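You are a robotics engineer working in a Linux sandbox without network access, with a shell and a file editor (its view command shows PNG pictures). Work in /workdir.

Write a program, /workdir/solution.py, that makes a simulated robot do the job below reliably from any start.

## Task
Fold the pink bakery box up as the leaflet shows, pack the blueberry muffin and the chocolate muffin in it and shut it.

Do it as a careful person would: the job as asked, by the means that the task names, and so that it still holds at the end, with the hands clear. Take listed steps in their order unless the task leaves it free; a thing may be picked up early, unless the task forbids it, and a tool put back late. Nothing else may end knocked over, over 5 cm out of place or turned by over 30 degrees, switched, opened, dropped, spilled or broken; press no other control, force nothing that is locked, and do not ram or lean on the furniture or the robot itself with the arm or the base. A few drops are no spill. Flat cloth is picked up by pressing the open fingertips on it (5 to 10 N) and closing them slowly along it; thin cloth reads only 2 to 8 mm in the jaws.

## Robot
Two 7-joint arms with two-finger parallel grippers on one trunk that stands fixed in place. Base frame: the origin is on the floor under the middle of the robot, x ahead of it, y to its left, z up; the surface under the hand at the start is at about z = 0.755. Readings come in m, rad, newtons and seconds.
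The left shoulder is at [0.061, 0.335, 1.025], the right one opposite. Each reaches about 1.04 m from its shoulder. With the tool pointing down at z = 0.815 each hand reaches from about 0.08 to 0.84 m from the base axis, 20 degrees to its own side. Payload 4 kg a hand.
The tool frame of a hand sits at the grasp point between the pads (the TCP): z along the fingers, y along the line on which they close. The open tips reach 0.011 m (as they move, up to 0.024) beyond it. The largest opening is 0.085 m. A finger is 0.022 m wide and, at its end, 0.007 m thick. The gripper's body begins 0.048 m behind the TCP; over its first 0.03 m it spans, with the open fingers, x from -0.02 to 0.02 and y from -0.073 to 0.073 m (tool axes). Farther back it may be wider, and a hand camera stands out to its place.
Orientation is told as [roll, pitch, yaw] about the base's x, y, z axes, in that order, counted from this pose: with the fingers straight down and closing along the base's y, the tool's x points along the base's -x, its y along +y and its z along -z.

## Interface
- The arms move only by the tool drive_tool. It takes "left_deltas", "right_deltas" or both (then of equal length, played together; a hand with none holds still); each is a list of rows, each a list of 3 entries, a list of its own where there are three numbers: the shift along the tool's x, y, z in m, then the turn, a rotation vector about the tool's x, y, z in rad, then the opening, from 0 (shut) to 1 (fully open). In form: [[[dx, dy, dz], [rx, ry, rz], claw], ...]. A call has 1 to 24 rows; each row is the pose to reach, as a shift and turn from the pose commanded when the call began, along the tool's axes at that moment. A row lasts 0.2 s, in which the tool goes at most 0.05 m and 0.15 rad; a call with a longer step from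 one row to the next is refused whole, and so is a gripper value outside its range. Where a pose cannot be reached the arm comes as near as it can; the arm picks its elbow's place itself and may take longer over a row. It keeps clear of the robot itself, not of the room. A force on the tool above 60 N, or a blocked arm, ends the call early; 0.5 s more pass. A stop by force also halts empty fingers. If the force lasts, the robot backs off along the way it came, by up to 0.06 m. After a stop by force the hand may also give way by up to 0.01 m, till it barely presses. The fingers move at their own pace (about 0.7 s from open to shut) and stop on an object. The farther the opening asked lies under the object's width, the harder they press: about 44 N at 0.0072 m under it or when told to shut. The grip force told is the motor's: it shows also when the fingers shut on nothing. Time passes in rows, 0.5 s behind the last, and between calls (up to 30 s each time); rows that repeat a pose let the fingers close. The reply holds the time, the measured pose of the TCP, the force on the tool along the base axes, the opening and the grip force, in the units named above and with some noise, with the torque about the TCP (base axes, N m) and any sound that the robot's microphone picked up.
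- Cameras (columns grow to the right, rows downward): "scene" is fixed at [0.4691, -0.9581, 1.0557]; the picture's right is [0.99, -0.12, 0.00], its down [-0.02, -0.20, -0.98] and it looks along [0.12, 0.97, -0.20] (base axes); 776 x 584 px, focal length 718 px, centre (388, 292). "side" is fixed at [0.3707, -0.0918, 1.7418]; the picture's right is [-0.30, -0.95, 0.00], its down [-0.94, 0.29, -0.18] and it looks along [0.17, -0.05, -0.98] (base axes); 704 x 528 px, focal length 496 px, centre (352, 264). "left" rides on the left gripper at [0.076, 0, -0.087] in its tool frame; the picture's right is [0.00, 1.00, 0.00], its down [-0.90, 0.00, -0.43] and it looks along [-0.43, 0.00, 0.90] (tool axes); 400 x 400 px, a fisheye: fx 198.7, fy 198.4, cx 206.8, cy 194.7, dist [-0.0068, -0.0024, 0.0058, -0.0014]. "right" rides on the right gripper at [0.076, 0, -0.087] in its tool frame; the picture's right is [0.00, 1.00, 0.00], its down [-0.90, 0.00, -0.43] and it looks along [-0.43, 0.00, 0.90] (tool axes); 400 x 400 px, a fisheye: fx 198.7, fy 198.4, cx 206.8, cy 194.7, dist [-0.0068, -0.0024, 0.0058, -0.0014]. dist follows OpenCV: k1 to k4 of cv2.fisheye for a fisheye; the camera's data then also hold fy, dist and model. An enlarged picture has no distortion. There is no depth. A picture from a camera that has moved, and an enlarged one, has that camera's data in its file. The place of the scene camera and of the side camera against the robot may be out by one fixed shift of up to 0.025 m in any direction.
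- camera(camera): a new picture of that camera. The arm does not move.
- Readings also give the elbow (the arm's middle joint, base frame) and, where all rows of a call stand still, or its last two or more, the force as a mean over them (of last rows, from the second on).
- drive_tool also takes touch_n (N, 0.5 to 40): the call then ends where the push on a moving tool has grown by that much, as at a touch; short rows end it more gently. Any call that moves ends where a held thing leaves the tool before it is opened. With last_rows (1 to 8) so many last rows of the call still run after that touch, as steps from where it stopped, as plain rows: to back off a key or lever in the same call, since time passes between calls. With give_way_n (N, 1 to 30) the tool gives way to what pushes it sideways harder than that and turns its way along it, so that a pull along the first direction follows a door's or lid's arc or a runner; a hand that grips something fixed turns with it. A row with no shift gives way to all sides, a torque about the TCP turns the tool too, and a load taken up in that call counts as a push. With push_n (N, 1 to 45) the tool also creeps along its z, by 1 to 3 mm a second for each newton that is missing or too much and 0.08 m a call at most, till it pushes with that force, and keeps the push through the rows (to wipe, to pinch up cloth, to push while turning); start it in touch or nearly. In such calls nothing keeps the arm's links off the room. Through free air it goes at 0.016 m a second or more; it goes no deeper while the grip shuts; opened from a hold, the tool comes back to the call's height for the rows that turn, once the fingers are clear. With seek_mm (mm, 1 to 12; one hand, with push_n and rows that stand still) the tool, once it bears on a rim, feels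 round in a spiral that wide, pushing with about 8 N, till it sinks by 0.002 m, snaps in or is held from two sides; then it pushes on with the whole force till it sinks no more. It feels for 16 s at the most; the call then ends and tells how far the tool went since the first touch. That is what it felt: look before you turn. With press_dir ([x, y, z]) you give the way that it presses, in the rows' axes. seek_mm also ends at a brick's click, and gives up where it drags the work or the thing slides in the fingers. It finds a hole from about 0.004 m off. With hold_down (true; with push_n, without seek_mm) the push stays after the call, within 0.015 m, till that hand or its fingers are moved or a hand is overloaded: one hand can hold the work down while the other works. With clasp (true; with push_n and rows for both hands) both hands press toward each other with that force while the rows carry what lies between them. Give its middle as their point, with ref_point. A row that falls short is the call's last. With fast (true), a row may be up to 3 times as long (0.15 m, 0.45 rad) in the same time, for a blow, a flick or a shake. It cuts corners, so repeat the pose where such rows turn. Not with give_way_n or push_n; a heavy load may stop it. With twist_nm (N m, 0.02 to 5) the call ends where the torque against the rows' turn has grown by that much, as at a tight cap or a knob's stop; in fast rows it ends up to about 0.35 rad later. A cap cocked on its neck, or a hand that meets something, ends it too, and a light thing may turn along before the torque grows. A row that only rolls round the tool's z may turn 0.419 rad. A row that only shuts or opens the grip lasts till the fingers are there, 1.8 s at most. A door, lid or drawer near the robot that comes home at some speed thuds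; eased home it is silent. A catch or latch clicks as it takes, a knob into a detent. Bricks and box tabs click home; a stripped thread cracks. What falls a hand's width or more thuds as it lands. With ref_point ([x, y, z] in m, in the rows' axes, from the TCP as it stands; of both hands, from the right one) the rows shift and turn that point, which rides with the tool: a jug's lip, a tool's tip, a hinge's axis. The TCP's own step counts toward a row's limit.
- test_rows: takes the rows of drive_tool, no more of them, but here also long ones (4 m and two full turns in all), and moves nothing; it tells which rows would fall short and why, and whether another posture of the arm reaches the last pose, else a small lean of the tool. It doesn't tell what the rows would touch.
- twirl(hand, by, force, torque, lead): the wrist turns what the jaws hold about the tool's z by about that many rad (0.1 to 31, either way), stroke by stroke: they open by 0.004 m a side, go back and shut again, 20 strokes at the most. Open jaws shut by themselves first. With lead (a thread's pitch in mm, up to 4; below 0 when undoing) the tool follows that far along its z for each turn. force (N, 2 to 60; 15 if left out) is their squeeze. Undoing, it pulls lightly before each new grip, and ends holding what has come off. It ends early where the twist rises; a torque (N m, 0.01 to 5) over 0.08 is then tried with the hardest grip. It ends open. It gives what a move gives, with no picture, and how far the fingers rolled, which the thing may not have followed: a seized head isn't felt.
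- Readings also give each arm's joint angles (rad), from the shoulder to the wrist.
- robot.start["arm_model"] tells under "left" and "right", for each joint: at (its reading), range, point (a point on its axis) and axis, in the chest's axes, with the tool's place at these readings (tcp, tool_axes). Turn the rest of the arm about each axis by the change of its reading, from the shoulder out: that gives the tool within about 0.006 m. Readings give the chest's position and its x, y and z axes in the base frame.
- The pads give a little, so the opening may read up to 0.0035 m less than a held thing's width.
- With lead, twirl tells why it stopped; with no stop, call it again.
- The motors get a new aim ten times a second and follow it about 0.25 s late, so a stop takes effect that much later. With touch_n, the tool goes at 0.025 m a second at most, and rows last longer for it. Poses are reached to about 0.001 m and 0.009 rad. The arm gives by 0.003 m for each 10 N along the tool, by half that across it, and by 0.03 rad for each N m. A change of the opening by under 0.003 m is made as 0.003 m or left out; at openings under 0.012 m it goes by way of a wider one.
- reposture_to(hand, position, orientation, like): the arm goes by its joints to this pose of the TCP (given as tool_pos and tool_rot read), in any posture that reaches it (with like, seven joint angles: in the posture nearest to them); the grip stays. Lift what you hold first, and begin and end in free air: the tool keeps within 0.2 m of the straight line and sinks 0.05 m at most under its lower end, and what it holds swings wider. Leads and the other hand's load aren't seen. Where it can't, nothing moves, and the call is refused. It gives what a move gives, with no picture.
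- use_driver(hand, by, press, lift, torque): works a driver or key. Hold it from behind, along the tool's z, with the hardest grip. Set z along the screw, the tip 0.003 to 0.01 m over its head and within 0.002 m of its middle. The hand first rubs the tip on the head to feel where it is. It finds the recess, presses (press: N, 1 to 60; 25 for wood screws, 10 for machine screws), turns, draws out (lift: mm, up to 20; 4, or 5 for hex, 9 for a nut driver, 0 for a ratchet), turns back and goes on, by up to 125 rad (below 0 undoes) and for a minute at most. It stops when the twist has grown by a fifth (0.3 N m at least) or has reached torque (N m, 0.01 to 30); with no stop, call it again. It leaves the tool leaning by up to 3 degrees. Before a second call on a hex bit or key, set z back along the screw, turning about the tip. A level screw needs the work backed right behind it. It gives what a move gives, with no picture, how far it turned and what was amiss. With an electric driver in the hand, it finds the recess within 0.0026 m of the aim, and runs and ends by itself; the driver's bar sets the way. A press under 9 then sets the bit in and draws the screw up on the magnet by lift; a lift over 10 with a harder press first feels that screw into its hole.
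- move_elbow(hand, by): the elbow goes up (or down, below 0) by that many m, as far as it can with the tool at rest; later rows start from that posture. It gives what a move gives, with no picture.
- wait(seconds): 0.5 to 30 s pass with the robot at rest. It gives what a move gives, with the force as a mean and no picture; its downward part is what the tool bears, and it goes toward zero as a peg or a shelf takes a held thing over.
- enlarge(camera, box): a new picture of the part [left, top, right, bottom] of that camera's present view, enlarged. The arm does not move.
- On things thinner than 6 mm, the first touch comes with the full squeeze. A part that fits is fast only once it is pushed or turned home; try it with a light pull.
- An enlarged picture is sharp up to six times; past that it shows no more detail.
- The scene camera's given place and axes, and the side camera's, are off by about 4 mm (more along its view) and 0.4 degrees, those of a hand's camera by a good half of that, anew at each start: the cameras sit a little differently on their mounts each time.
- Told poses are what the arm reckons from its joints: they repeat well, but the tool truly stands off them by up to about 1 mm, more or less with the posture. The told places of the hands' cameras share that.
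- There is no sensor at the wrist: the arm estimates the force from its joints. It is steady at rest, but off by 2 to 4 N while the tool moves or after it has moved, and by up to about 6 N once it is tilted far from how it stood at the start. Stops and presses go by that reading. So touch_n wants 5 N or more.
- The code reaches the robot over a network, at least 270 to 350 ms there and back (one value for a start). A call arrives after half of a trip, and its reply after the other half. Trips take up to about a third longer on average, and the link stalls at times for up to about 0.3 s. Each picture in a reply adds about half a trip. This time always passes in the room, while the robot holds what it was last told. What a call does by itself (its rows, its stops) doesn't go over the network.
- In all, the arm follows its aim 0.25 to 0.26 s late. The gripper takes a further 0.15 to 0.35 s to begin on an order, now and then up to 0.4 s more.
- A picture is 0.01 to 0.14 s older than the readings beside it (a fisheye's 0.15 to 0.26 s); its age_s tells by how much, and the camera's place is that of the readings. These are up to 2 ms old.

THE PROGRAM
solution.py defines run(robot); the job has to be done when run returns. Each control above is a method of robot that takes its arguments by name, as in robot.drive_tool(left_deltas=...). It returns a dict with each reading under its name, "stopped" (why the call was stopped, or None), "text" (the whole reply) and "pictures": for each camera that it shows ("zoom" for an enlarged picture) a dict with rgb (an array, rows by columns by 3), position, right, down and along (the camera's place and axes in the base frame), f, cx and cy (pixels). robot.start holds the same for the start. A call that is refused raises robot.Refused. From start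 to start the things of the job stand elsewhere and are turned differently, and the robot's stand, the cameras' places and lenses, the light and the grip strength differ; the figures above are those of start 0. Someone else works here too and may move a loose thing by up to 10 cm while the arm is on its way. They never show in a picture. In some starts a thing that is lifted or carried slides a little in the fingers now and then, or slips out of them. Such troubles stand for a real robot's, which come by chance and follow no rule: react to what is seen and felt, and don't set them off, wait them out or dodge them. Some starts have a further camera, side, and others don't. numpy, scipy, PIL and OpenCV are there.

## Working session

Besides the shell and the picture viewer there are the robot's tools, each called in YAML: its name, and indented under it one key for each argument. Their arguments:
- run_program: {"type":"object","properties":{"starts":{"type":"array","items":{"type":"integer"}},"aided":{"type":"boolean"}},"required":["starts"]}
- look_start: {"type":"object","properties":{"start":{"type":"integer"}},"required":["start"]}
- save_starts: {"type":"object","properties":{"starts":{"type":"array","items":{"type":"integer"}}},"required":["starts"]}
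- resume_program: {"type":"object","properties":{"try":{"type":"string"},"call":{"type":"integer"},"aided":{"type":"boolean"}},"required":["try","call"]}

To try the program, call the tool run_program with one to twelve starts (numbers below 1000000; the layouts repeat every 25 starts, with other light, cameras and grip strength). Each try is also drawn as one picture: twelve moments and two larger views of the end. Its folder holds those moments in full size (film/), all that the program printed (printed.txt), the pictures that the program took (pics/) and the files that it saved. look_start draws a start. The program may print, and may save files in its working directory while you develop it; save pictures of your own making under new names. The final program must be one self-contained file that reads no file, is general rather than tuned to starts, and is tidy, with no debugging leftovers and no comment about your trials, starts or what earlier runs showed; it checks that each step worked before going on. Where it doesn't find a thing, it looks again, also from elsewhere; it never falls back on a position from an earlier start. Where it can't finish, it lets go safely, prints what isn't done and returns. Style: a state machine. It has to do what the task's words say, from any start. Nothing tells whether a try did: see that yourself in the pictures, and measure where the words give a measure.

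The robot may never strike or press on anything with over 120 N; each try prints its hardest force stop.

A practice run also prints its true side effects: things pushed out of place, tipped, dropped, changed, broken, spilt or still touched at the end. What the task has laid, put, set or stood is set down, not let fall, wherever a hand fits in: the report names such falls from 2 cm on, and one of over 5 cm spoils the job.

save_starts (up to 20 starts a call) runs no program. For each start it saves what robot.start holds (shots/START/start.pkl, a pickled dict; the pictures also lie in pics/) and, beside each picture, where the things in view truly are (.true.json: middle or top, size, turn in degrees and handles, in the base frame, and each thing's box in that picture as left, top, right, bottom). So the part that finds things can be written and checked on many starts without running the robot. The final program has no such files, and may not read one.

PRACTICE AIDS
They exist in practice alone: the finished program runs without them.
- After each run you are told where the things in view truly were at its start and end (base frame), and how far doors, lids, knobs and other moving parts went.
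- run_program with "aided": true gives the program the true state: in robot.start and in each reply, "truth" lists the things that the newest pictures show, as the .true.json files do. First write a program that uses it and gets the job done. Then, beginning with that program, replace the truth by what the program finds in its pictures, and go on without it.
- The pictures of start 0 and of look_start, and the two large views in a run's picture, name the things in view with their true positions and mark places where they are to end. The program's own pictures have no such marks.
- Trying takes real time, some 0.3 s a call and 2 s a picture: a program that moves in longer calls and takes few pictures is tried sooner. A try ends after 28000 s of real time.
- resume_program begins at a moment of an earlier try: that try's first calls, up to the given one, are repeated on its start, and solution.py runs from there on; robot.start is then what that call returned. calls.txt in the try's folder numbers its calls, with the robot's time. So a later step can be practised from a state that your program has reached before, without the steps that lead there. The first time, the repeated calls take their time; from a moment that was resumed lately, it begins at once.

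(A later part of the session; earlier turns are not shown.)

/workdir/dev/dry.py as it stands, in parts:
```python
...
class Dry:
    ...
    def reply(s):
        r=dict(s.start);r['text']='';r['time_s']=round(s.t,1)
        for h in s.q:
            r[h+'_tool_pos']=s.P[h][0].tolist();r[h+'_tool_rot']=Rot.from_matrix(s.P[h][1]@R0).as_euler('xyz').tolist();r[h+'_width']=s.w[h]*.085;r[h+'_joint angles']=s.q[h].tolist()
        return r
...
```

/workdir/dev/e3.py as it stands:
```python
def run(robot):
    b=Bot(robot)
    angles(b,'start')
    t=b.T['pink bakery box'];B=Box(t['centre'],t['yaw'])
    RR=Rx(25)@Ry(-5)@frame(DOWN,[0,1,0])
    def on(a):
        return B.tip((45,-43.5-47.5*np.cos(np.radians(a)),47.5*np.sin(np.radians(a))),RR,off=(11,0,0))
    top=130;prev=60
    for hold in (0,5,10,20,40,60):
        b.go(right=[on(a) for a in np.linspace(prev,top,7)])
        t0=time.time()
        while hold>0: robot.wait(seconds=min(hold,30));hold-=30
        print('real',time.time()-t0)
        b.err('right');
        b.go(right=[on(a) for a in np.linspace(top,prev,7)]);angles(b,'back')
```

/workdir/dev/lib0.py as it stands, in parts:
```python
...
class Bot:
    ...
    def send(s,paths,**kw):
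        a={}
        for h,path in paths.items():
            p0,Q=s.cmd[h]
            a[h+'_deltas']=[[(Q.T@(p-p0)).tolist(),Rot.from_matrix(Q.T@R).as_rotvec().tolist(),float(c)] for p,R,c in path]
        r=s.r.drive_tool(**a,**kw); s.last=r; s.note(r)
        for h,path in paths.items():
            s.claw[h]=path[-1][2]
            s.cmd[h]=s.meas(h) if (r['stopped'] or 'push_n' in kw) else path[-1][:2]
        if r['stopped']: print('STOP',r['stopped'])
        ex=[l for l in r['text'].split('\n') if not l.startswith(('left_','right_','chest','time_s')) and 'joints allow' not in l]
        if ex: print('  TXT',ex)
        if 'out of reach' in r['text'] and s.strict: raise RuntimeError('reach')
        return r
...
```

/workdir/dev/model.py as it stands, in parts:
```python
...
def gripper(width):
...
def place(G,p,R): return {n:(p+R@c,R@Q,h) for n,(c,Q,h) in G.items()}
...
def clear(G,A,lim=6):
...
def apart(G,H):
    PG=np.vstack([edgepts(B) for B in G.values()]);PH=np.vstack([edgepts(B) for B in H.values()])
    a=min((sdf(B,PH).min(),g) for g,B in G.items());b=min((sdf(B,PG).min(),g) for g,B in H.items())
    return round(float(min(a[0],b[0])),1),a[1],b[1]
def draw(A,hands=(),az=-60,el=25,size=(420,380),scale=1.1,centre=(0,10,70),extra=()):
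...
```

View /workdir/pics/leaf.png

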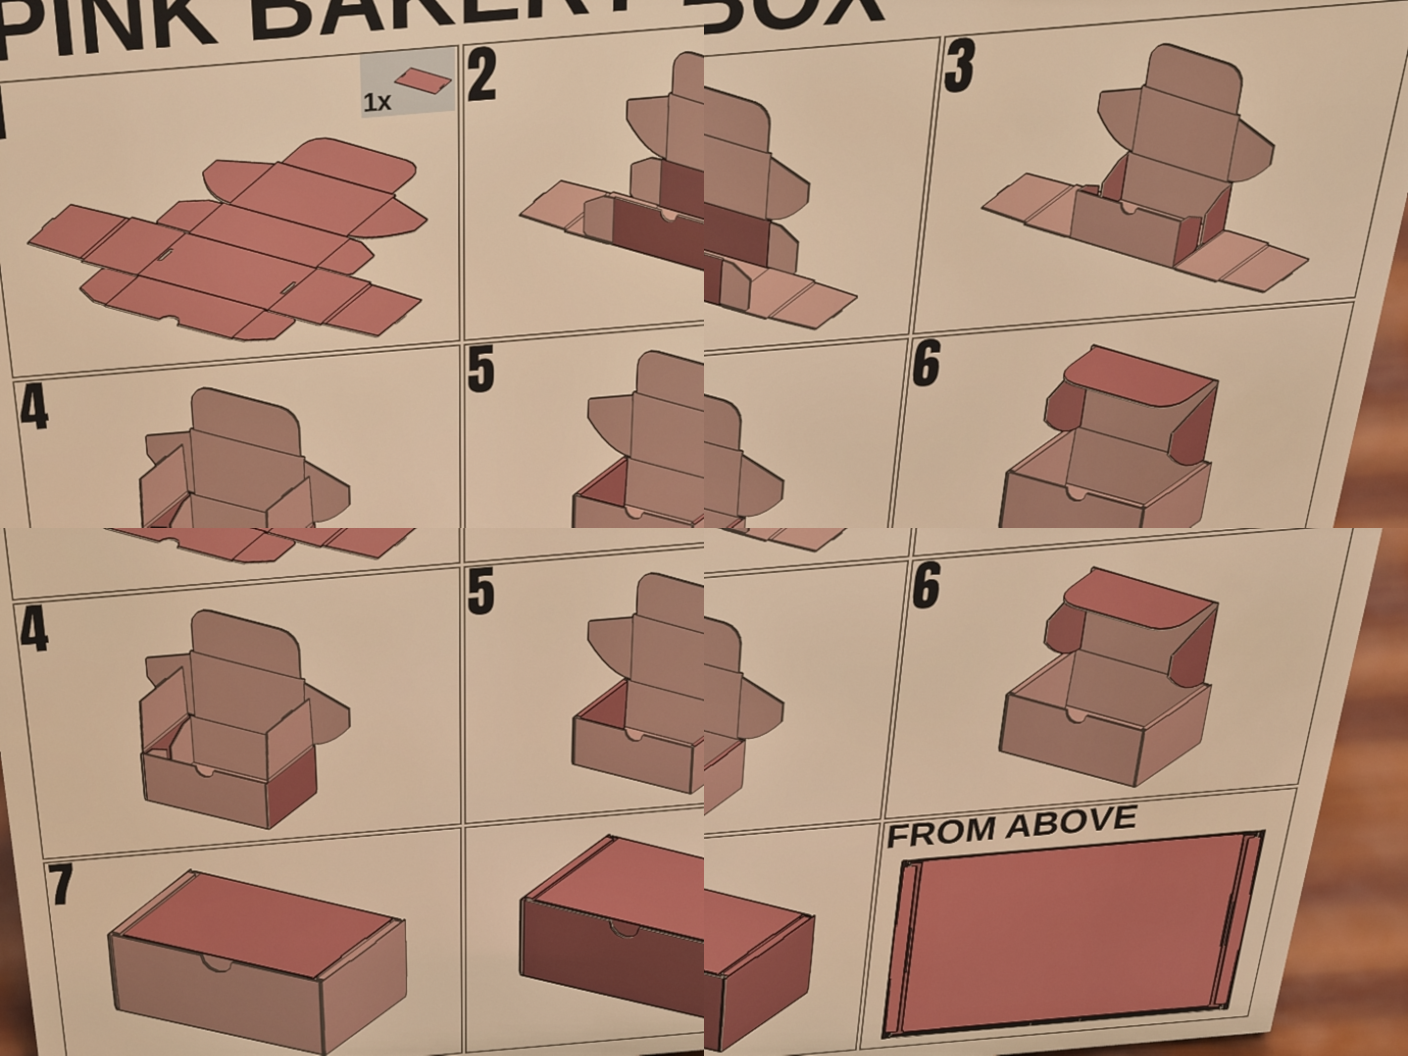

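View /workdir/pics/blank.png

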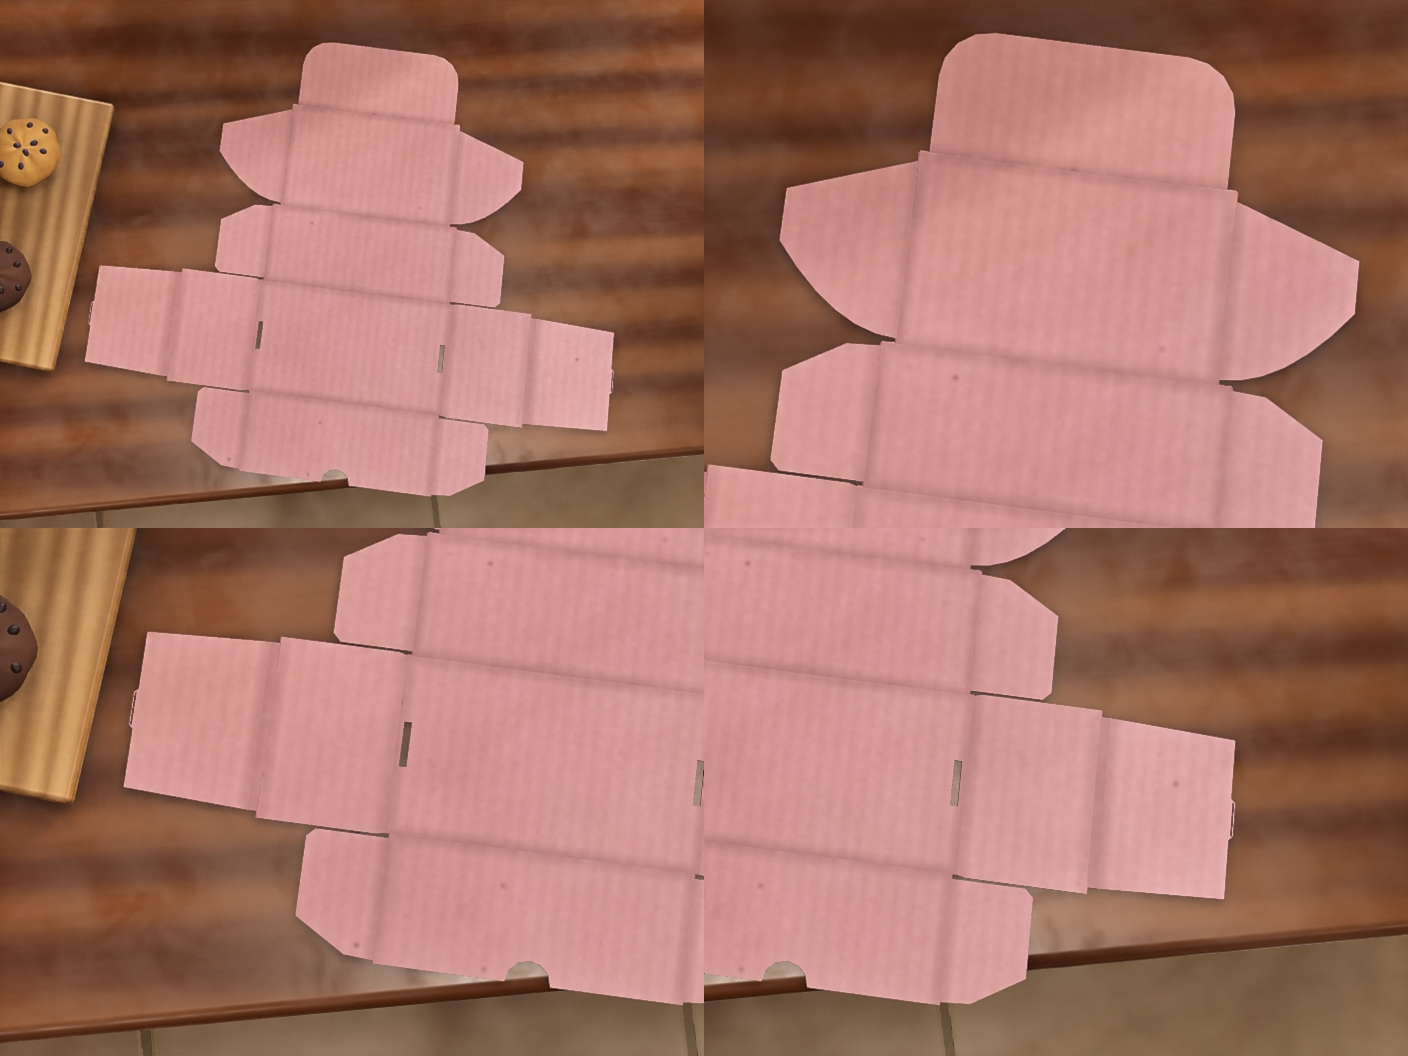

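View /workdir/runs/016_start1/film.png

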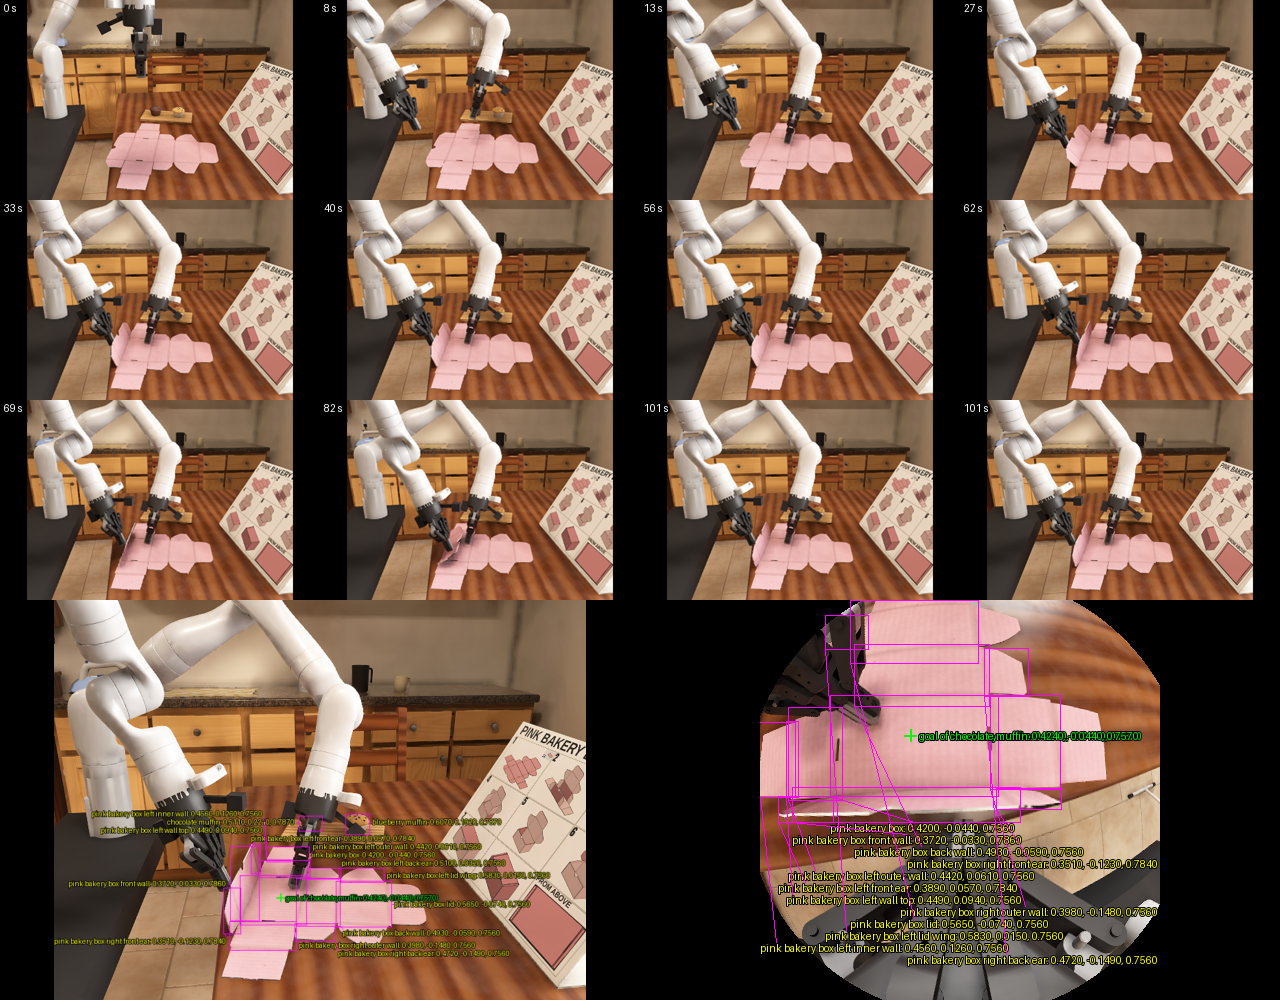

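```bash
cd /workdir && cat > top.py <<'E'
import pickle,numpy as np,cv2,sys
T=[]
for s in range(25):
    c=pickle.load(open(f'shots/{s}/start.pkl','rb'))['pictures']['side']
    X,Y=np.meshgrid(np.linspace(1.0,0.2,240),np.linspace(0.4,-0.65,315),indexing='ij')
    d=np.stack([X,Y,0*X+.755],-1)-c['position']
    z=d@np.array(c['along']);x=c['cx']+c['f']*(d@np.array(c['right']))/z;y=c['cy']+c['f']*(d@np.array(c['down']))/z
    im=cv2.remap(c['rgb'][...,::-1].copy(),x.astype('f4'),y.astype('f4'),1)
    for g in np.arange(0.3,1,.2): cv2.line(im,(0,int((1-g)*300)),(12,int((1-g)*300)),(0,255,0))
    cv2.line(im,(120,0),(120,240),(0,255,0));cv2.line(im,(0,150),(315,150),(0,255,0))
    cv2.putText(im,str(s),(15,20),0,.7,(255,255,0),2);T.append(im)
cv2.imwrite('pics/top.png',np.vstack([np.hstack(T[i:i+5]) for i in range(0,25,5)]))
E
python top.py
```

```text
(no output)
```

View /workdir/pics/top.png

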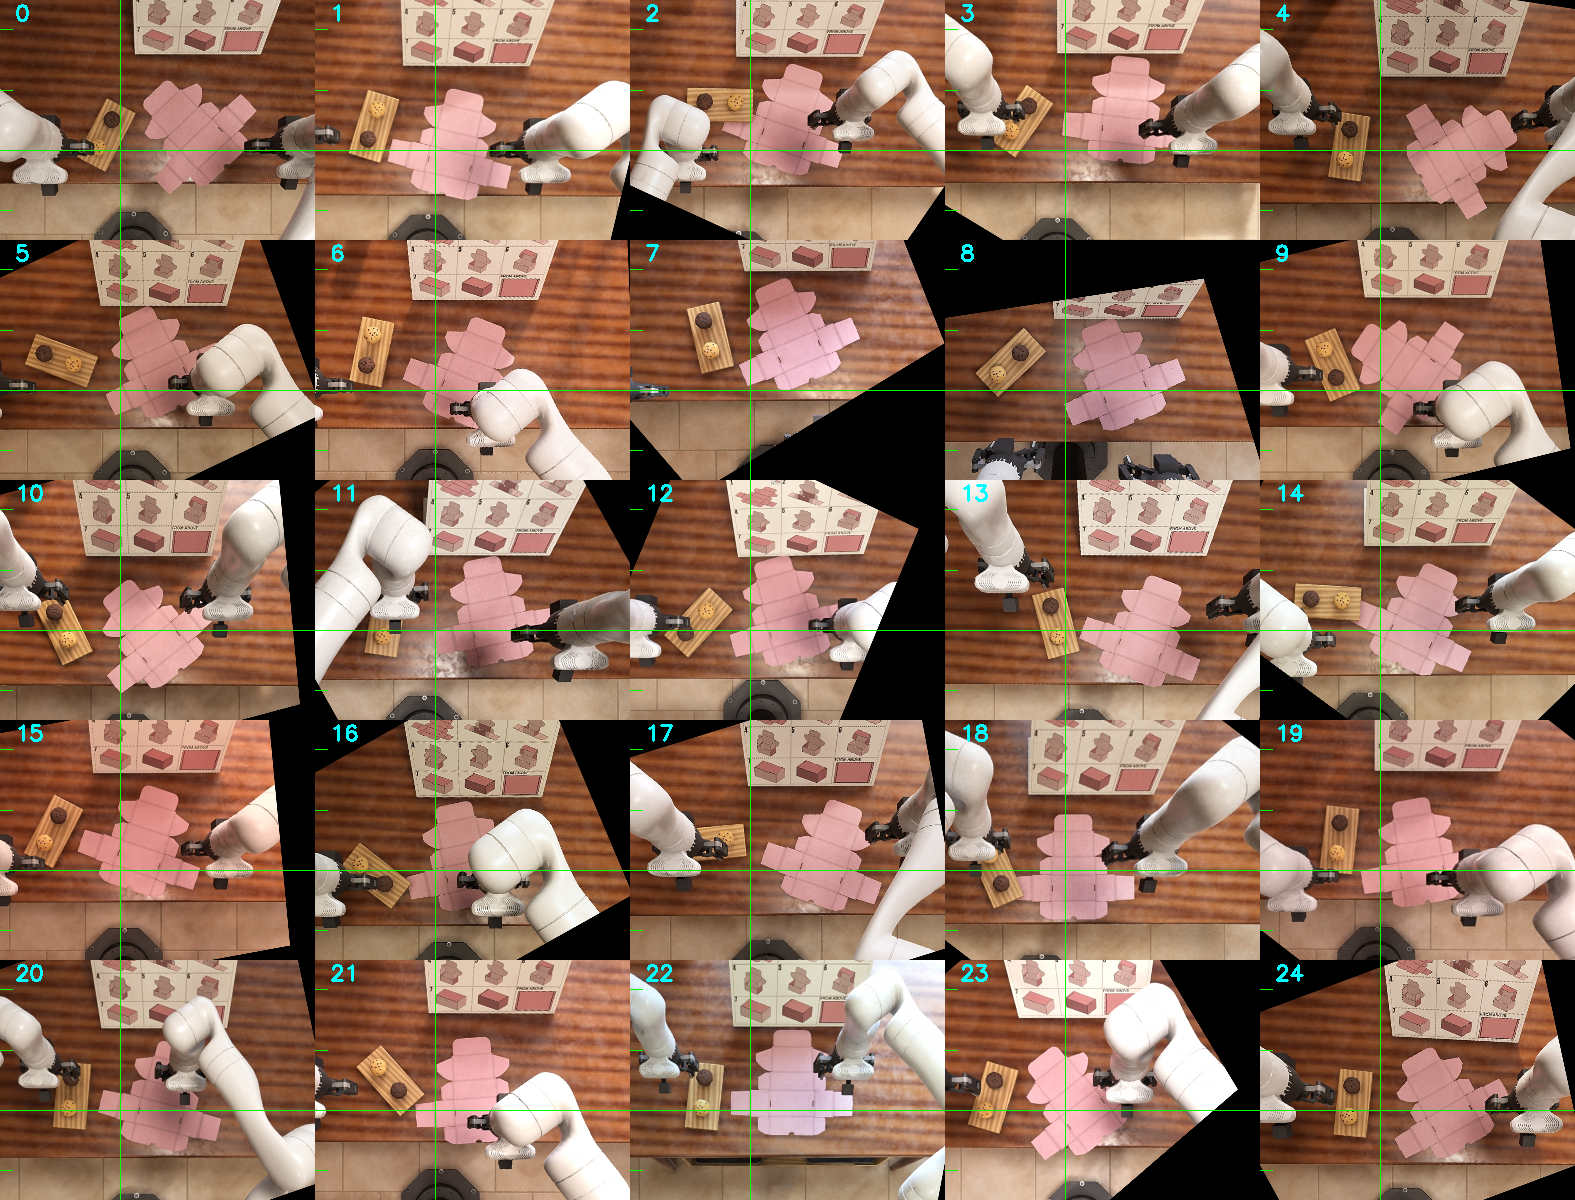

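```bash
cd /workdir && cat runs/017_start1/calls.txt | tail -30 | cut -c1-150; python - <<'E'
import pickle,numpy as np
d=pickle.load(open('shots/22/start.pkl','rb'))
print(d.keys());print(d['arm_model']['left']['range'],d['arm_model']['right']['range'])
for s in range(25):
    d=pickle.load(open(f'shots/{s}/start.pkl','rb'))
    print(s,d['left_tool_pos'],d['left_joint angles'],d['right_tool_pos'],d['right_joint angles'],d['chest position'])
E
```

```text
33 68.5 s drive_tool
34 68.8 s camera
35 71.4 s drive_tool
36 71.8 s camera
37 72.3 s camera
38 74.7 s drive_tool
39 76.9 s drive_tool
40 77.2 s camera
41 79.6 s drive_tool
42 85.4 s wait
43 87.7 s drive_tool
44 88.0 s camera
45 90.4 s drive_tool
46 101.2 s wait
47 103.5 s drive_tool
48 103.8 s camera
49 106.2 s drive_tool
50 127.0 s wait
51 129.3 s drive_tool
52 129.6 s camera
53 132.0 s drive_tool
54 162.8 s wait
55 173.6 s wait
56 175.9 s drive_tool
57 176.2 s camera
58 178.6 s drive_tool
59 209.4 s wait
60 240.2 s wait
61 242.5 s drive_tool
62 242.8 s camera
dict_keys(['stopped', 'text', 'time_s', 'left_tool_pos', 'left_tool_rot', 'left_contact_force', 'left_ft_torque', 'left_width', 'left_grasp_force', 'left_joint angles', 'left_elbow', 'right_tool_pos', 'right_tool_rot', 'right_contact_force', 'right_ft_torque', 'right_width', 'right_grasp_force', 'right_joint angles', 'right_elbow', 'chest position', 'chest axes', 'pictures', 'arm_model'])
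[[-3.05433, 3.05433], [-2.19911, 2.19911], [-3.05433, 3.05433], [0.03491, 2.53073], [-3.05433, 3.05433], [-2.04204, 2.04204], [-3.05433, 3.05433]] [[-3.05433, 3.05433], [-2.19911, 2.19911], [-3.05433, 3.05433], [0.03491, 2.53073], [-3.05433, 3.05433], [-2.04204, 2.04204], [-3.05433, 3.05433]]
0 [0.4475, 0.1054, 1.0854] [0.23, 0.361, -0.442, 1.323, 0.152, 1.491, 2.482] [0.4597, -0.3759, 1.0333] [0.702, 0.372, 1.148, 1.649, -0.349, 1.346, -2.641] [0.0, 0.0, 1.0248]
1 [0.4521, 0.302, 1.0848] [-0.801, 0.527, -1.424, 1.489, 0.522, 1.567, 2.538] [0.4277, -0.1692, 1.0582] [-0.161, 0.312, -0.773, 1.541, 0.22, 1.377, 2.51] [-0.0001, 0.0, 1.0248]
2 [0.4127, 0.2033, 1.0926] [0.026, 0.171, -0.382, 1.534, 0.063, 1.449, 2.73] [0.5144, -0.1743, 1.02] [-0.155, 0.56, -0.831, 1.368, 0.41, 1.391, 2.471] [-0.0001, 0.0, 1.0249]
3 [0.5185, 0.1638, 1.0094] [-0.091, 0.559, -0.744, 1.37, 0.375, 1.354, 2.485] [0.4818, -0.2506, 1.0025] [-0.524, 0.574, -1.141, 1.576, 0.527, 1.34, 2.457] [0.0001, -0.0, 1.0249]
4 [0.525, 0.1413, 1.0023] [0.089, 0.545, -0.501, 1.335, 0.26, 1.326, 2.55] [0.5066, -0.4089, 1.0051] [0.456, 0.497, 0.99, 1.545, -0.424, 1.33, -2.56] [0.0001, 0.0001, 1.0249]
5 [0.4902, 0.2348, 1.0212] [-0.396, 0.504, -0.965, 1.503, 0.419, 1.354, 2.539] [0.498, -0.2184, 1.0217] [-0.372, 0.557, -1.03, 1.464, 0.48, 1.389, 2.464] [0.0002, 0.0002, 1.0249]
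6 [0.49, 0.2343, 1.0592] [-0.475, 0.574, -1.21, 1.403, 0.534, 1.524, 2.436] [0.4418, -0.1285, 1.0428] [0.049, 0.37, -0.627, 1.487, 0.218, 1.354, 2.45] [0.0002, 0.0001, 1.025]
7 [0.5037, 0.2038, 0.9992] [-0.25, 0.539, -0.852, 1.484, 0.412, 1.306, 2.503] [0.4003, -0.2265, 1.0936] [-0.682, 0.314, -1.299, 1.569, 0.304, 1.489, 2.513] [0.0, 0.0002, 1.0246]
8 [0.4411, 0.1305, 1.0546] [-0.002, 0.375, -0.703, 1.461, 0.243, 1.395, 2.431] [0.4273, -0.1708, 1.0968] [-0.182, 0.297, -0.808, 1.438, 0.213, 1.496, 2.522] [0.0001, -0.0001, 1.0249]
9 [0.5084, 0.1922, 1.0183] [-0.119, 0.489, -0.663, 1.415, 0.302, 1.34, 2.583] [0.43, -0.1645, 1.0614] [-0.141, 0.319, -0.77, 1.52, 0.225, 1.391, 2.498] [0.0002, -0.0001, 1.0248]
10 [0.5163, 0.1679, 1.0067] [-0.08, 0.545, -0.703, 1.386, 0.353, 1.339, 2.508] [0.4902, -0.2346, 1.0293] [-0.456, 0.555, -1.112, 1.484, 0.499, 1.41, 2.468] [-0.0, 0.0001, 1.0247]
11 [0.5238, 0.1425, 1.0341] [0.017, 0.552, -0.648, 1.262, 0.323, 1.431, 2.506] [0.427, -0.1709, 1.0828] [-0.173, 0.3, -0.791, 1.478, 0.213, 1.452, 2.52] [-0.0002, 0.0001, 1.0249]
12 [0.5039, 0.2037, 1.0282] [-0.274, 0.534, -0.916, 1.414, 0.422, 1.4, 2.496] [0.4973, -0.2195, 1.0318] [-0.335, 0.513, -0.941, 1.443, 0.414, 1.395, 2.525] [-0.0, -0.0, 1.0249]
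13 [0.5392, 0.0691, 1.0727] [0.274, 0.628, -0.49, 0.956, 0.279, 1.613, 2.468] [0.4748, -0.4092, 1.0549] [0.56, 0.405, 1.114, 1.529, -0.365, 1.435, -2.571] [-0.0001, -0.0002, 1.0246]
14 [0.4079, 0.2125, 1.0821] [-0.564, 0.323, -1.196, 1.569, 0.302, 1.456, 2.492] [0.4985, -0.2162, 1.0023] [-0.344, 0.559, -0.974, 1.504, 0.469, 1.328, 2.47] [0.0001, 0.0001, 1.0247]
15 [0.471, 0.2703, 1.0231] [-0.55, 0.466, -1.044, 1.58, 0.412, 1.337, 2.597] [0.5063, -0.1971, 1.0069] [-0.243, 0.55, -0.876, 1.45, 0.426, 1.339, 2.485] [0.0, -0.0001, 1.0249]
16 [0.4308, 0.1618, 1.0664] [-0.024, 0.291, -0.604, 1.504, 0.166, 1.398, 2.55] [0.4305, -0.1616, 1.0927] [-0.136, 0.312, -0.782, 1.431, 0.218, 1.487, 2.503] [-0.0001, 0.0001, 1.0249]
17 [0.4528, 0.0809, 1.0754] [0.319, 0.398, -0.38, 1.295, 0.145, 1.475, 2.456] [0.5013, -0.3773, 1.0255] [0.501, 0.428, 0.915, 1.532, -0.344, 1.346, -2.695] [0.0, 0.0001, 1.0248]
18 [0.4877, 0.2396, 1.0039] [-0.175, 0.398, -0.548, 1.562, 0.216, 1.241, 2.733] [0.4462, -0.1114, 1.039] [0.117, 0.394, -0.585, 1.457, 0.22, 1.354, 2.428] [0.0, -0.0001, 1.0249]
19 [0.4305, 0.1617, 1.0534] [-0.023, 0.297, -0.602, 1.539, 0.171, 1.358, 2.546] [0.4239, -0.1766, 1.0704] [-0.218, 0.298, -0.826, 1.529, 0.22, 1.41, 2.522] [0.0001, 0.0, 1.0249]
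20 [0.5241, 0.1435, 0.9998] [0.072, 0.546, -0.522, 1.347, 0.271, 1.319, 2.543] [0.5053, -0.2001, 1.0347] [-0.239, 0.517, -0.862, 1.393, 0.391, 1.407, 2.52] [-0.0002, 0.0001, 1.0248]
21 [0.4992, 0.2147, 1.0544] [-0.054, 0.393, -0.468, 1.384, 0.175, 1.405, 2.731] [0.4236, -0.1792, 1.0637] [-0.22, 0.295, -0.813, 1.55, 0.216, 1.388, 2.529] [0.0002, -0.0002, 1.0248]
22 [0.5031, 0.206, 0.9899] [-0.195, 0.51, -0.733, 1.51, 0.351, 1.257, 2.557] [0.4884, -0.2393, 1.0148] [-0.45, 0.536, -1.052, 1.527, 0.471, 1.351, 2.499] [-0.0002, 0.0001, 1.0248]
23 [0.494, 0.2272, 1.0426] [-0.208, 0.415, -0.665, 1.438, 0.257, 1.377, 2.674] [0.5173, -0.1676, 1.0079] [-0.089, 0.548, -0.723, 1.382, 0.361, 1.344, 2.501] [0.0, 0.0, 1.0248]
24 [0.45, 0.0935, 1.0912] [0.3, 0.374, -0.377, 1.279, 0.134, 1.515, 2.482] [0.4413, -0.3698, 1.0466] [2.061, -0.749, 1.391, 1.672, 0.737, 1.616, 2.449] [-0.0, -0.0, 1.0249]
```

```bash
cd /workdir && cat > dev/core.py <<'E'
import numpy as np
import cv2
from collections import namedtuple
from scipy.spatial.transform import Rotation

TABLE = 755.0
LEFT, RIGHT = -1, 1
NAME = {LEFT: 'left', RIGHT: 'right'}
FULL = 85.3
U, V, W = np.eye(3)
Pose = namedtuple('Pose', 'p R gap step', defaults=[45.0])


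def sin(a):
    return np.sin(np.radians(a))


def cos(a):
    return np.cos(np.radians(a))


def rot(axis, degrees):
    return Rotation.from_rotvec(np.radians(degrees) * np.asarray(axis, float)).as_matrix()


def turn(A, B):
    return Rotation.from_matrix(A.T @ B).as_rotvec()


def tip_length(gap):
    return np.sqrt(57.5 ** 2 - (gap / 2 - 5.7) ** 2) - 33.6


def attitude(out=0, front=0, az=270):
    """A right hand that leans out to its side and to the box's front, its camera at this azimuth."""
    return rot(U, front) @ rot(V, out) @ rot(W, az) @ np.diag([1.0, -1, -1])


def split(R, hand):
    axis = np.cross(-W, R[:, 2])
    size = np.linalg.norm(axis)
    tilt = axis * np.degrees(np.arctan2(size, -R[2, 2])) / max(size, 1e-9)
    x = rot(-tilt, 1) @ R[:, 0]
    low = 180 - 35 * hand
    return np.r_[tilt, (np.degrees(np.arctan2(x[1], x[0])) + low) % 360 - low]


def blend(A, B, share, hand):
    a, b = split(A, hand), split(B, hand)
    mix = a + share * (b - a)
    return rot(mix[:3], 1) @ attitude(az=mix[3])


class Box:
    def __init__(self, x, y, yaw):
        self.x, self.y, self.yaw = x, y, yaw
        self.c, self.R = np.array([x, y, TABLE]), rot(W, yaw)

    def point(self, uvw):
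        return self.c + np.asarray(uvw, float) @ self.R.T

    def pose(self, hand, tip, R, gap=0, step=45.0):
        mirror = np.diag([hand, 1, 1])
        R = self.R @ mirror @ R @ np.diag([1, hand, 1])
        return Pose(self.point(mirror @ tip) - tip_length(gap) * R[:, 2], R, gap, step)


def touching(point, normal, R):
    """Where the tip of the shut fingers is when it just bears on a panel."""
    corners = np.array([(i * x, j * y, z) for x, y, z in ((11, 7, 0), (7.5, 13.5, -6))
                        for i in (-1, 1) for j in (-1, 1)]) @ R.T
    return point + normal * (0.8 - (corners @ normal).min())


class Arms:
    def __init__(self, robot):
        self.robot, self.reply = robot, robot.start
        self.aim = {hand: self.measured(hand) for hand in NAME}

    def read(self, hand, what):
        return np.array(self.reply[NAME[hand] + '_' + what])

    def measured(self, hand):
        R = Rotation.from_euler('xyz', self.read(hand, 'tool_rot')).as_matrix() @ attitude(az=180)
        return Pose(1000 * self.read(hand, 'tool_pos'), R, min(FULL, 1000 * float(self.read(hand, 'width'))))

    def call(self, name, **arguments):
        self.reply = getattr(self.robot, name)(**arguments)
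        return self.reply

    def rows(self, ways):
        rows = {hand: [] for hand in ways}
        here = {hand: self.aim[hand] for hand in ways}
        for i in range(max(map(len, ways.values()))):
            goal = {hand: way[min(i, len(way) - 1)] for hand, way in ways.items()}
            count = 1
            for hand, b in goal.items():
                a = here[hand]
                turns = [blend(a.R, b.R, f, hand) for f in np.linspace(0, 1, 9)]
                angle = 8 * max(np.linalg.norm(turn(P, Q)) for P, Q in zip(turns, turns[1:]))
                count = max(count, np.linalg.norm(b.p - a.p) / b.step, angle / 0.14, abs(b.gap - a.gap) / 25)
            count = int(np.ceil(count))
            for hand, b in goal.items():
                a = here[hand]
                rows[hand] += [Pose(a.p + f * (b.p - a.p), blend(a.R, b.R, f, hand), a.gap + f * (b.gap - a.gap))
                               for f in np.arange(1, count + 1) / count]
            here = goal
        return rows

    def go(self, ways, **options):
        rows = self.rows({hand: way if isinstance(way, list) else [way] for hand, way in ways.items()})
        for i in range(0, max(map(len, rows.values())), 24):
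            deltas = {}
            for hand, way in rows.items():
                a = self.aim[hand]
                deltas[NAME[hand] + '_deltas'] = [
                    [(a.R.T @ (b.p - a.p) / 1000).tolist(), turn(a.R, b.R).tolist(), float(np.clip(b.gap / FULL, 0, 1))]
                    for b in way[i:i + 24]]
            stopped = self.call('drive_tool', **deltas, **options)['stopped']
            for hand, way in rows.items():
                last = way[i:i + 24][-1]
                self.aim[hand] = self.measured(hand)._replace(gap=last.gap) if stopped else last
            if stopped:
                return stopped

E
cat > dev/harness.py <<'E'

import pickle, os, sys, json
np.set_printoptions(precision=1, suppress=True, linewidth=200)
class Spy:
    def __init__(s, robot):
        s.r = robot; s.start = robot.start; s.n = 0; s.T = {}; s.Refused = robot.Refused; s.note(robot.start); s.last = robot.start
    def note(s, r):
        for t in r.get('truth') or []: s.T[t['name'].replace('pink bakery box ', '')] = t
    def __getattr__(s, name):
        def f(**k):
            r = getattr(s.r, name)(**k); s.n += 1; s.note(r); s.last = r
            if r.get('stopped'): print('STOP', s.n, r['stopped'])
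            ex = [l for l in r['text'].split('\n') if l and not l.startswith(('left_', 'right_', 'chest', 'time_s')) and 'joints allow' not in l]
            if ex and name not in ('camera', 'enlarge'): print('  TXT', s.n, ex)
            if 'out of reach' in r['text'] and name == 'drive_tool': raise RuntimeError('reach')
            return r
        return f
class Job:
    def __init__(s, robot):
        s.spy = Spy(robot); s.arms = Arms(s.spy); s.go = s.arms.go; s.cams = robot.start.get('pictures'); s.box = None
    def truth(s, tag='', cams=('side',), update=False):
        s.spy.T = {}
        for c in cams: s.arms.call('camera', camera=c)
        ab = lambda n: ''.join(w[0] for w in n.split())
        t = s.spy.T.get('pink bakery box')
        s.A = {ab(n): t['now'] for n, t in s.spy.T.items() if 'now' in t}
        rel = t and s.box and (s.box.R.T @ (np.array(t['centre']) * 1000 - s.box.c))
        print(f'[{s.spy.n}]', tag, ' '.join(f"{n}={a:.0f}" for n, a in sorted(s.A.items()) if abs(a) > .6), '|', rel, t and (t['yaw'], t['tilt']),
              'F', s.arms.read(LEFT, 'contact_force'), s.arms.read(RIGHT, 'contact_force'))
        if update and t: s.box = Box(t['centre'][0] * 1000, t['centre'][1] * 1000, t['yaw'])
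    def zoom(s, cam, uvw, size=300):
        c = s.cams[cam]; d = s.box.point(uvw) / 1000 - c['position']; z = d @ np.array(c['along'])
        x = c['cx'] + c['f'] * (d @ np.array(c['right'])) / z; y = c['cy'] + c['f'] * (d @ np.array(c['down'])) / z
        w = size / 2000 * c['f'] / z; H, Wd = c['rgb'].shape[:2]
        s.arms.call('enlarge', camera=cam, box=[int(max(0, x - w)), int(max(0, y - w * .75)), int(min(Wd, x + w)), int(min(H, y + w * .75))])
    def wait(s, t): s.arms.call('wait', seconds=t)
def stages(robot, todo, resume=None):
    j = Job(robot)
    if resume:
        d = pickle.load(open('/workdir/runs/%s/ck_%s.pkl' % resume, 'rb'))
        j.arms.aim = {h: Pose(*p) for h, p in d['aim'].items()}; j.box = d['box'] and Box(*d['box']); j.spy.n = d['n']; j.cams = d['cams']
    for f in todo:
        pickle.dump(dict(aim={h: tuple(p) for h, p in j.arms.aim.items()}, box=j.box and (j.box.x, j.box.y, j.box.yaw), n=j.spy.n, cams=j.cams), open('ck_%s.pkl' % f.__name__, 'wb'))
        print('==', f.__name__, 'call', j.spy.n, 't', j.arms.reply['time_s'])
        f(j)
    pickle.dump(dict(aim={h: tuple(p) for h, p in j.arms.aim.items()}, box=j.box and (j.box.x, j.box.y, j.box.yaw), n=j.spy.n, cams=j.cams), open('ck_end.pkl', 'wb'))
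    print('== end call', j.spy.n, 't', j.arms.reply['time_s'])

E
cat > edge.py <<'E'
import pickle,numpy as np,cv2,sys
for s in map(int,sys.argv[1:]):
    c=pickle.load(open(f'shots/{s}/start.pkl','rb'))['pictures']['side']
    X,Y=np.meshgrid(np.linspace(.55,0.25,301),np.linspace(0.2,-0.5,701),indexing='ij')
    d=np.stack([X,Y,0*X+.755],-1)-c['position']
    z=d@np.array(c['along']);x=c['cx']+c['f']*(d@np.array(c['right']))/z;y=c['cy']+c['f']*(d@np.array(c['down']))/z
    im=cv2.remap(c['rgb'].copy(),x.astype('f4'),y.astype('f4'),1).astype(float)
    r=np.median(im[...,1]/(im[...,0]+1),1);g=r[2:]-r[:-2]
    import json
    t=[t for t in json.load(open(f'shots/{s}/pics/000_side.true.json'))['things'] if t['name']=='pink bakery box']
    print(s,550-1-np.argmax(g),t and t[0]['centre'],c['position'])
E
python edge.py $(seq 0 24)
```

```text
0 387 [0.513, -0.275, 0.756] [ 0.3707 -0.0918  1.7418]
1 346 [0.437, -0.045, 0.756] [0.3369 0.065  1.7634]
2 377 [0.542, -0.097, 0.756] [0.2324 0.1391 2.03  ]
3 390 [0.556, -0.213, 0.756] [0.3142 0.039  1.7116]
4 320 [0.472, -0.221, 0.756] [ 0.2684 -0.0881  1.7236]
5 369 [0.549, -0.154, 0.756] [ 0.403  -0.0973  1.7337]
6 370 [0.509, -0.11, 0.756] [ 0.4167 -0.0193  1.7556]
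7 462 [0.645, -0.171, 0.756] [ 0.4596 -0.1996  1.7239]
8 327 [0.499, -0.185, 0.756] [ 0.7204 -0.0081  1.7249]
9 376 [0.545, -0.127, 0.756] [ 0.3978 -0.081   1.7316]
10 314 [0.46, -0.143, 0.756] [ 0.2345 -0.0705  1.7   ]
11 335 [0.492, -0.184, 0.756] [0.3432 0.1163 1.7177]
12 337 [0.498, -0.123, 0.756] [ 0.4652 -0.0791  1.752 ]
13 317 [0.45, -0.239, 0.756] [ 0.2595 -0.1117  1.716 ]
14 347 [0.462, -0.096, 0.756] [0.3538 0.1016 1.7544]
15 392 [0.523, -0.042, 0.756] [0.3969 0.0045 1.7501]
16 312 [0.501, -0.112, 0.756] [ 0.3303 -0.1112  1.7506]
17 348 [0.471, -0.234, 0.756] [ 0.2949 -0.128   1.7486]
18 319 [0.45, -0.042, 0.756] [0.2148 0.1702 1.701 ]
19 399 [0.474, -0.151, 0.756] [0.3944 0.0134 1.7508]
20 340 [0.471, -0.134, 0.756] [ 0.1917 -0.1496  2.0507]
21 392 [0.486, -0.151, 0.756] [ 0.39   -0.0645  1.7688]
22 344 [0.506, -0.135, 0.756] [ 0.0557 -0.038   2.01  ]
23 374 [0.493, -0.063, 0.756] [ 0.3151 -0.1189  1.709 ]
24 317 [0.485, -0.242, 0.756] [ 0.2634 -0.193   1.703 ]
```

```bash
cd /workdir && cat shots/22/pics/000_right.json; echo; cat > top2.py <<'E'
import pickle,numpy as np,cv2,sys
def proj(c,P):
    d=P-c['position'];x=d@np.array(c['right']);y=d@np.array(c['down']);z=d@np.array(c['along'])
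    if 'dist' in c:
        r=np.hypot(x,y);t=np.arctan2(r,z);k=c['dist'];s=t*(1+k[0]*t**2+k[1]*t**4+k[2]*t**6+k[3]*t**8)/np.maximum(r,1e-9)
        return c['cx']+c['f']*x*s,c['cy']+c['fy']*y*s
    return c['cx']+c['f']*x/z,c['cy']+c['f']*y/z
T=[]
for s in map(int,sys.argv[1:]):
  for cam in('left','right'):
    c=pickle.load(open(f'shots/{s}/start.pkl','rb'))['pictures'][cam]
    X,Y=np.meshgrid(np.linspace(.8,0.2,301),np.linspace(0.35,-0.5,426),indexing='ij')
    x,y=proj(c,np.stack([X,Y,0*X+.755],-1))
    im=cv2.remap(c['rgb'][...,::-1].copy(),x.astype('f4'),y.astype('f4'),1)
    for g in np.arange(0.3,.5,.02): cv2.line(im,(170,round((.8-g)*500)),(175+5*(round(g*100)%10==0),round((.8-g)*500)),(0,255,0))
    T.append(im)
cv2.imwrite('pics/top.png',np.vstack([np.hstack(T[i:i+2]) for i in range(0,len(T),2)]))
E
python top2.py 22 1
```

```text
{"position": [0.412, -0.2397, 1.1019], "right": [-0.0014, 1.0, 0.0011], "down": [0.9026, 0.0008, 0.4306], "along": [0.4306, 0.0016, -0.9026], "f": 198.7, "cx": 206.8, "cy": 194.7, "fy": 198.4, "dist": [-0.0068, -0.0024, 0.0058, -0.0014], "model": "fisheye", "age_s": 0.215}
```

View /workdir/pics/top.png

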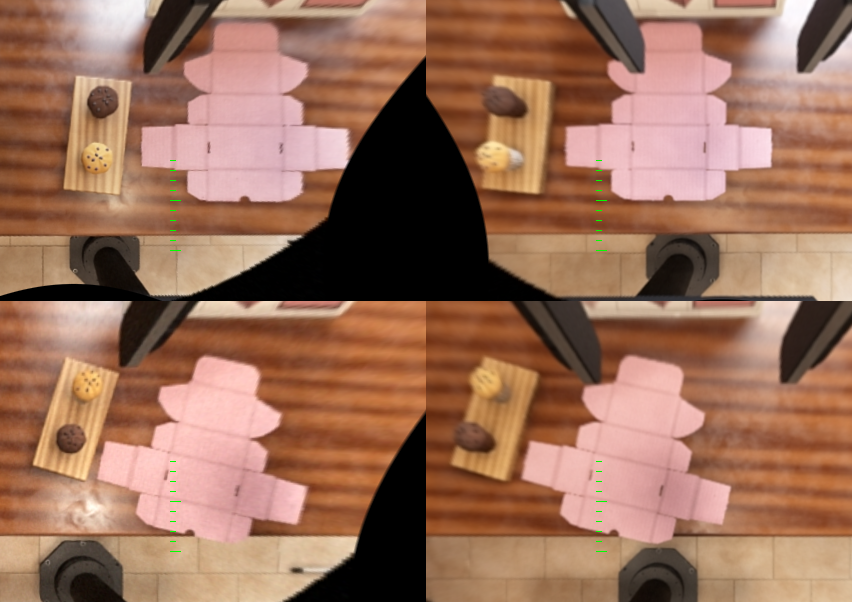

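```bash
cd /workdir && cat > dev/des.py <<'E'
import sys;sys.path.insert(0,'/workdir/dev')
from core import *
import model as M
np.set_printoptions(precision=1,suppress=True,linewidth=200)
B0=Box(0,0,0);B0.c[2]=0
def G(P): return M.place(M.gripper(P.gap),P.p,P.R)
def show(tag,A,P,other=None,lim=6):
    print(tag,'tip',P.p+tip_length(P.gap)*P.R[:,2],M.clear(G(P),A,lim),other and M.apart(G(P),G(other)))
def pic(items,cols=4,**k):
    T=[M.draw(A,[G(p) for p in H],**k) for A,H in items]
    while len(T)%cols: T.append(T[0]*0)
    cv2.imwrite('/workdir/pics/m.png',np.vstack([np.hstack(T[i:i+cols]) for i in range(0,len(T),cols)]))
E
cat > t.py <<'E'
import sys;sys.path.insert(0,'/workdir/dev')
from des import *
hold=B0.pose(LEFT,(35,-43.5,34),attitude(40,0,180),0)
A=dict(fw=90,bw=88,l=-15)
show('hold',A,hold)
print('back ear')
for a,o,f,az,h in ((-15,45,-5,180,12),(0,45,0,180,12),(30,45,0,180,12),(60,38,5,180,12),(90,30,15,180,12),(120,22,25,180,12),(150,15,28,180,12),(160,15,28,180,12)):
    R=attitude(o,f,az);n=np.array([sin(a),cos(a),0]);p=touching(np.array([73.5+28*cos(a),44-28*sin(a),h]),n,R)
    show(a,{**A,'rbe':a},B0.pose(RIGHT,p,R),hold)
print('back ear 2')
for a,o,f,az,h in ((0,45,0,180,12),(30,45,0,195,12),(60,40,5,210,12),(90,32,10,225,12),(120,22,15,240,12),(150,15,15,255,12),(160,15,15,270,12)):
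    R=attitude(o,f,az);n=np.array([sin(a),cos(a),0]);p=touching(np.array([73.5+28*cos(a),44-28*sin(a),h]),n,R)
    show(a,{**A,'rbe':a},B0.pose(RIGHT,p,R),hold)
print('front ear')
A['rbe']=90
for a in (0,30,60,90,120,150,160):
    R=attitude(20,8,270);n=np.array([sin(a),-cos(a),0]);p=touching(np.array([73.5+28*cos(a),-43.5+28*sin(a),35]),n,R)
    show(a,{**A,'rfe':a},B0.pose(RIGHT,p,R),hold)
E
python t.py
```

```text
hold tip [-35.  -43.5  34. ] {'fw': (-0.8, 'pad+'), 'lfe': (0.3, 'spr+')} None
back ear
-15 tip [96.3 67.  12. ] {'rbe': (-4.8, 'hull-'), 'table': (3.6, 'pad+')} (152.1, 'pad-', 'pad-')
0 tip [101.5  58.3  12. ] {'rbe': (-4.4, 'hull-'), 'table': (4.2, 'pad+')} (150.4, 'pad-', 'pad-')
30 tip [104.3  41.3  12. ] {'rbe': (0.3, 'fol-'), 'row': (2.7, 'pad+'), 'table': (4.2, 'pad+')} (143.5, 'pad-', 'pad-')
60 tip [98.  25.8 12. ] {'rbe': (0.3, 'pad-'), 'row': (3.2, 'pad-'), 'table': (4.6, 'pad-')} (130.2, 'pad-', 'pad-')
90 tip [83.8 16.  12. ] {'rfe': (6.0, 'cpl-'), 'rbe': (0.0, 'pad-'), 'rlw': (1.0, 'drv+'), 'row': (3.3, 'pad-'), 'table': (4.9, 'pad-')} (97.4, 'cam', 'cam')
120 tip [69.8 13.8 12. ] {'base': (4.9, 'pad-'), 'fw': (2.8, 'cpl-'), 'rfe': (-6.7, 'cpl-'), 'rbe': (0.4, 'pad+'), 'row': (3.9, 'pad-'), 'table': (5.3, 'pad-')} (62.2, 'cam', 'cam')
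150 tip [54.7 20.6 12. ] {'base': (4.8, 'pad-'), 'fw': (-6.3, 'cpl-'), 'rfe': (-6.6, 'cpl-'), 'rbe': (0.8, 'pad+')} (33.9, 'cam', 'cam')
160 tip [50.8 24.5 12. ] {'base': (4.6, 'pad-'), 'fw': (-6.7, 'cpl-'), 'rfe': (-6.6, 'cpl-'), 'rbe': (0.7, 'fol+')} (30.9, 'cam', 'cam')
back ear 2
0 tip [101.5  58.3  12. ] {'rbe': (-4.4, 'hull-'), 'table': (4.2, 'pad+')} (150.4, 'pad-', 'pad-')
30 tip [104.2  41.2  12. ] {'rbe': (0.1, 'fol-'), 'row': (1.7, 'pad-'), 'table': (3.2, 'pad-')} (143.8, 'pad-', 'pad-')
60 tip [96.8 25.1 12. ] {'rbe': (0.3, 'pad-'), 'rlw': (-4.0, 'cpl+'), 'row': (2.2, 'pad-'), 'table': (3.6, 'pad-')} (130.6, 'pad+', 'pad-')
90 tip [85.1 16.  12. ] {'rbe': (0.4, 'pad+'), 'rlw': (5.7, 'cpl+'), 'row': (4.3, 'pad-'), 'table': (5.8, 'pad-')} (114.3, 'pad+', 'pad-')
120 tip [68.6 14.5 12. ] {'rbe': (0.2, 'fol+')} (93.1, 'fol2+', 'pad-')
150 tip [55.7 18.9 12. ] {'rbe': (0.2, 'pad+')} (73.6, 'fol2+', 'pad-')
160 tip [51.5 22.5 12. ] {'base': (5.9, 'pad-'), 'rbe': (0.4, 'pad+')} (68.4, 'cpl+', 'spr-')
front ear
0 tip [101.5 -55.5  35. ] {'rfe': (0.1, 'pad-')} (110.4, 'drv+', 'cam')
30 tip [104.4 -41.   35. ] {'rfe': (0.0, 'pad+')} (113.0, 'drv+', 'cam')
60 tip [ 98.8 -25.8  35. ] {'rfe': (0.1, 'fol+')} (107.6, 'drv+', 'cam')
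90 tip [ 84.9 -15.5  35. ] {'rfe': (0.0, 'fol+')} (94.5, 'drv+', 'cam')
120 tip [ 72. -12.  35.] {'rfe': (-0.0, 'hull+'), 'rbe': (5.8, 'pad-')} (82.5, 'drv+', 'cam')
150 tip [ 56.2 -17.5  35. ] {'fw': (5.6, 'spr-'), 'rfe': (0.0, 'hull+')} (67.7, 'drv+', 'cam')
160 tip [ 51.8 -21.1  35. ] {'fw': (2.9, 'spr-'), 'rfe': (-0.1, 'pad+')} (63.8, 'drv+', 'cam')
```

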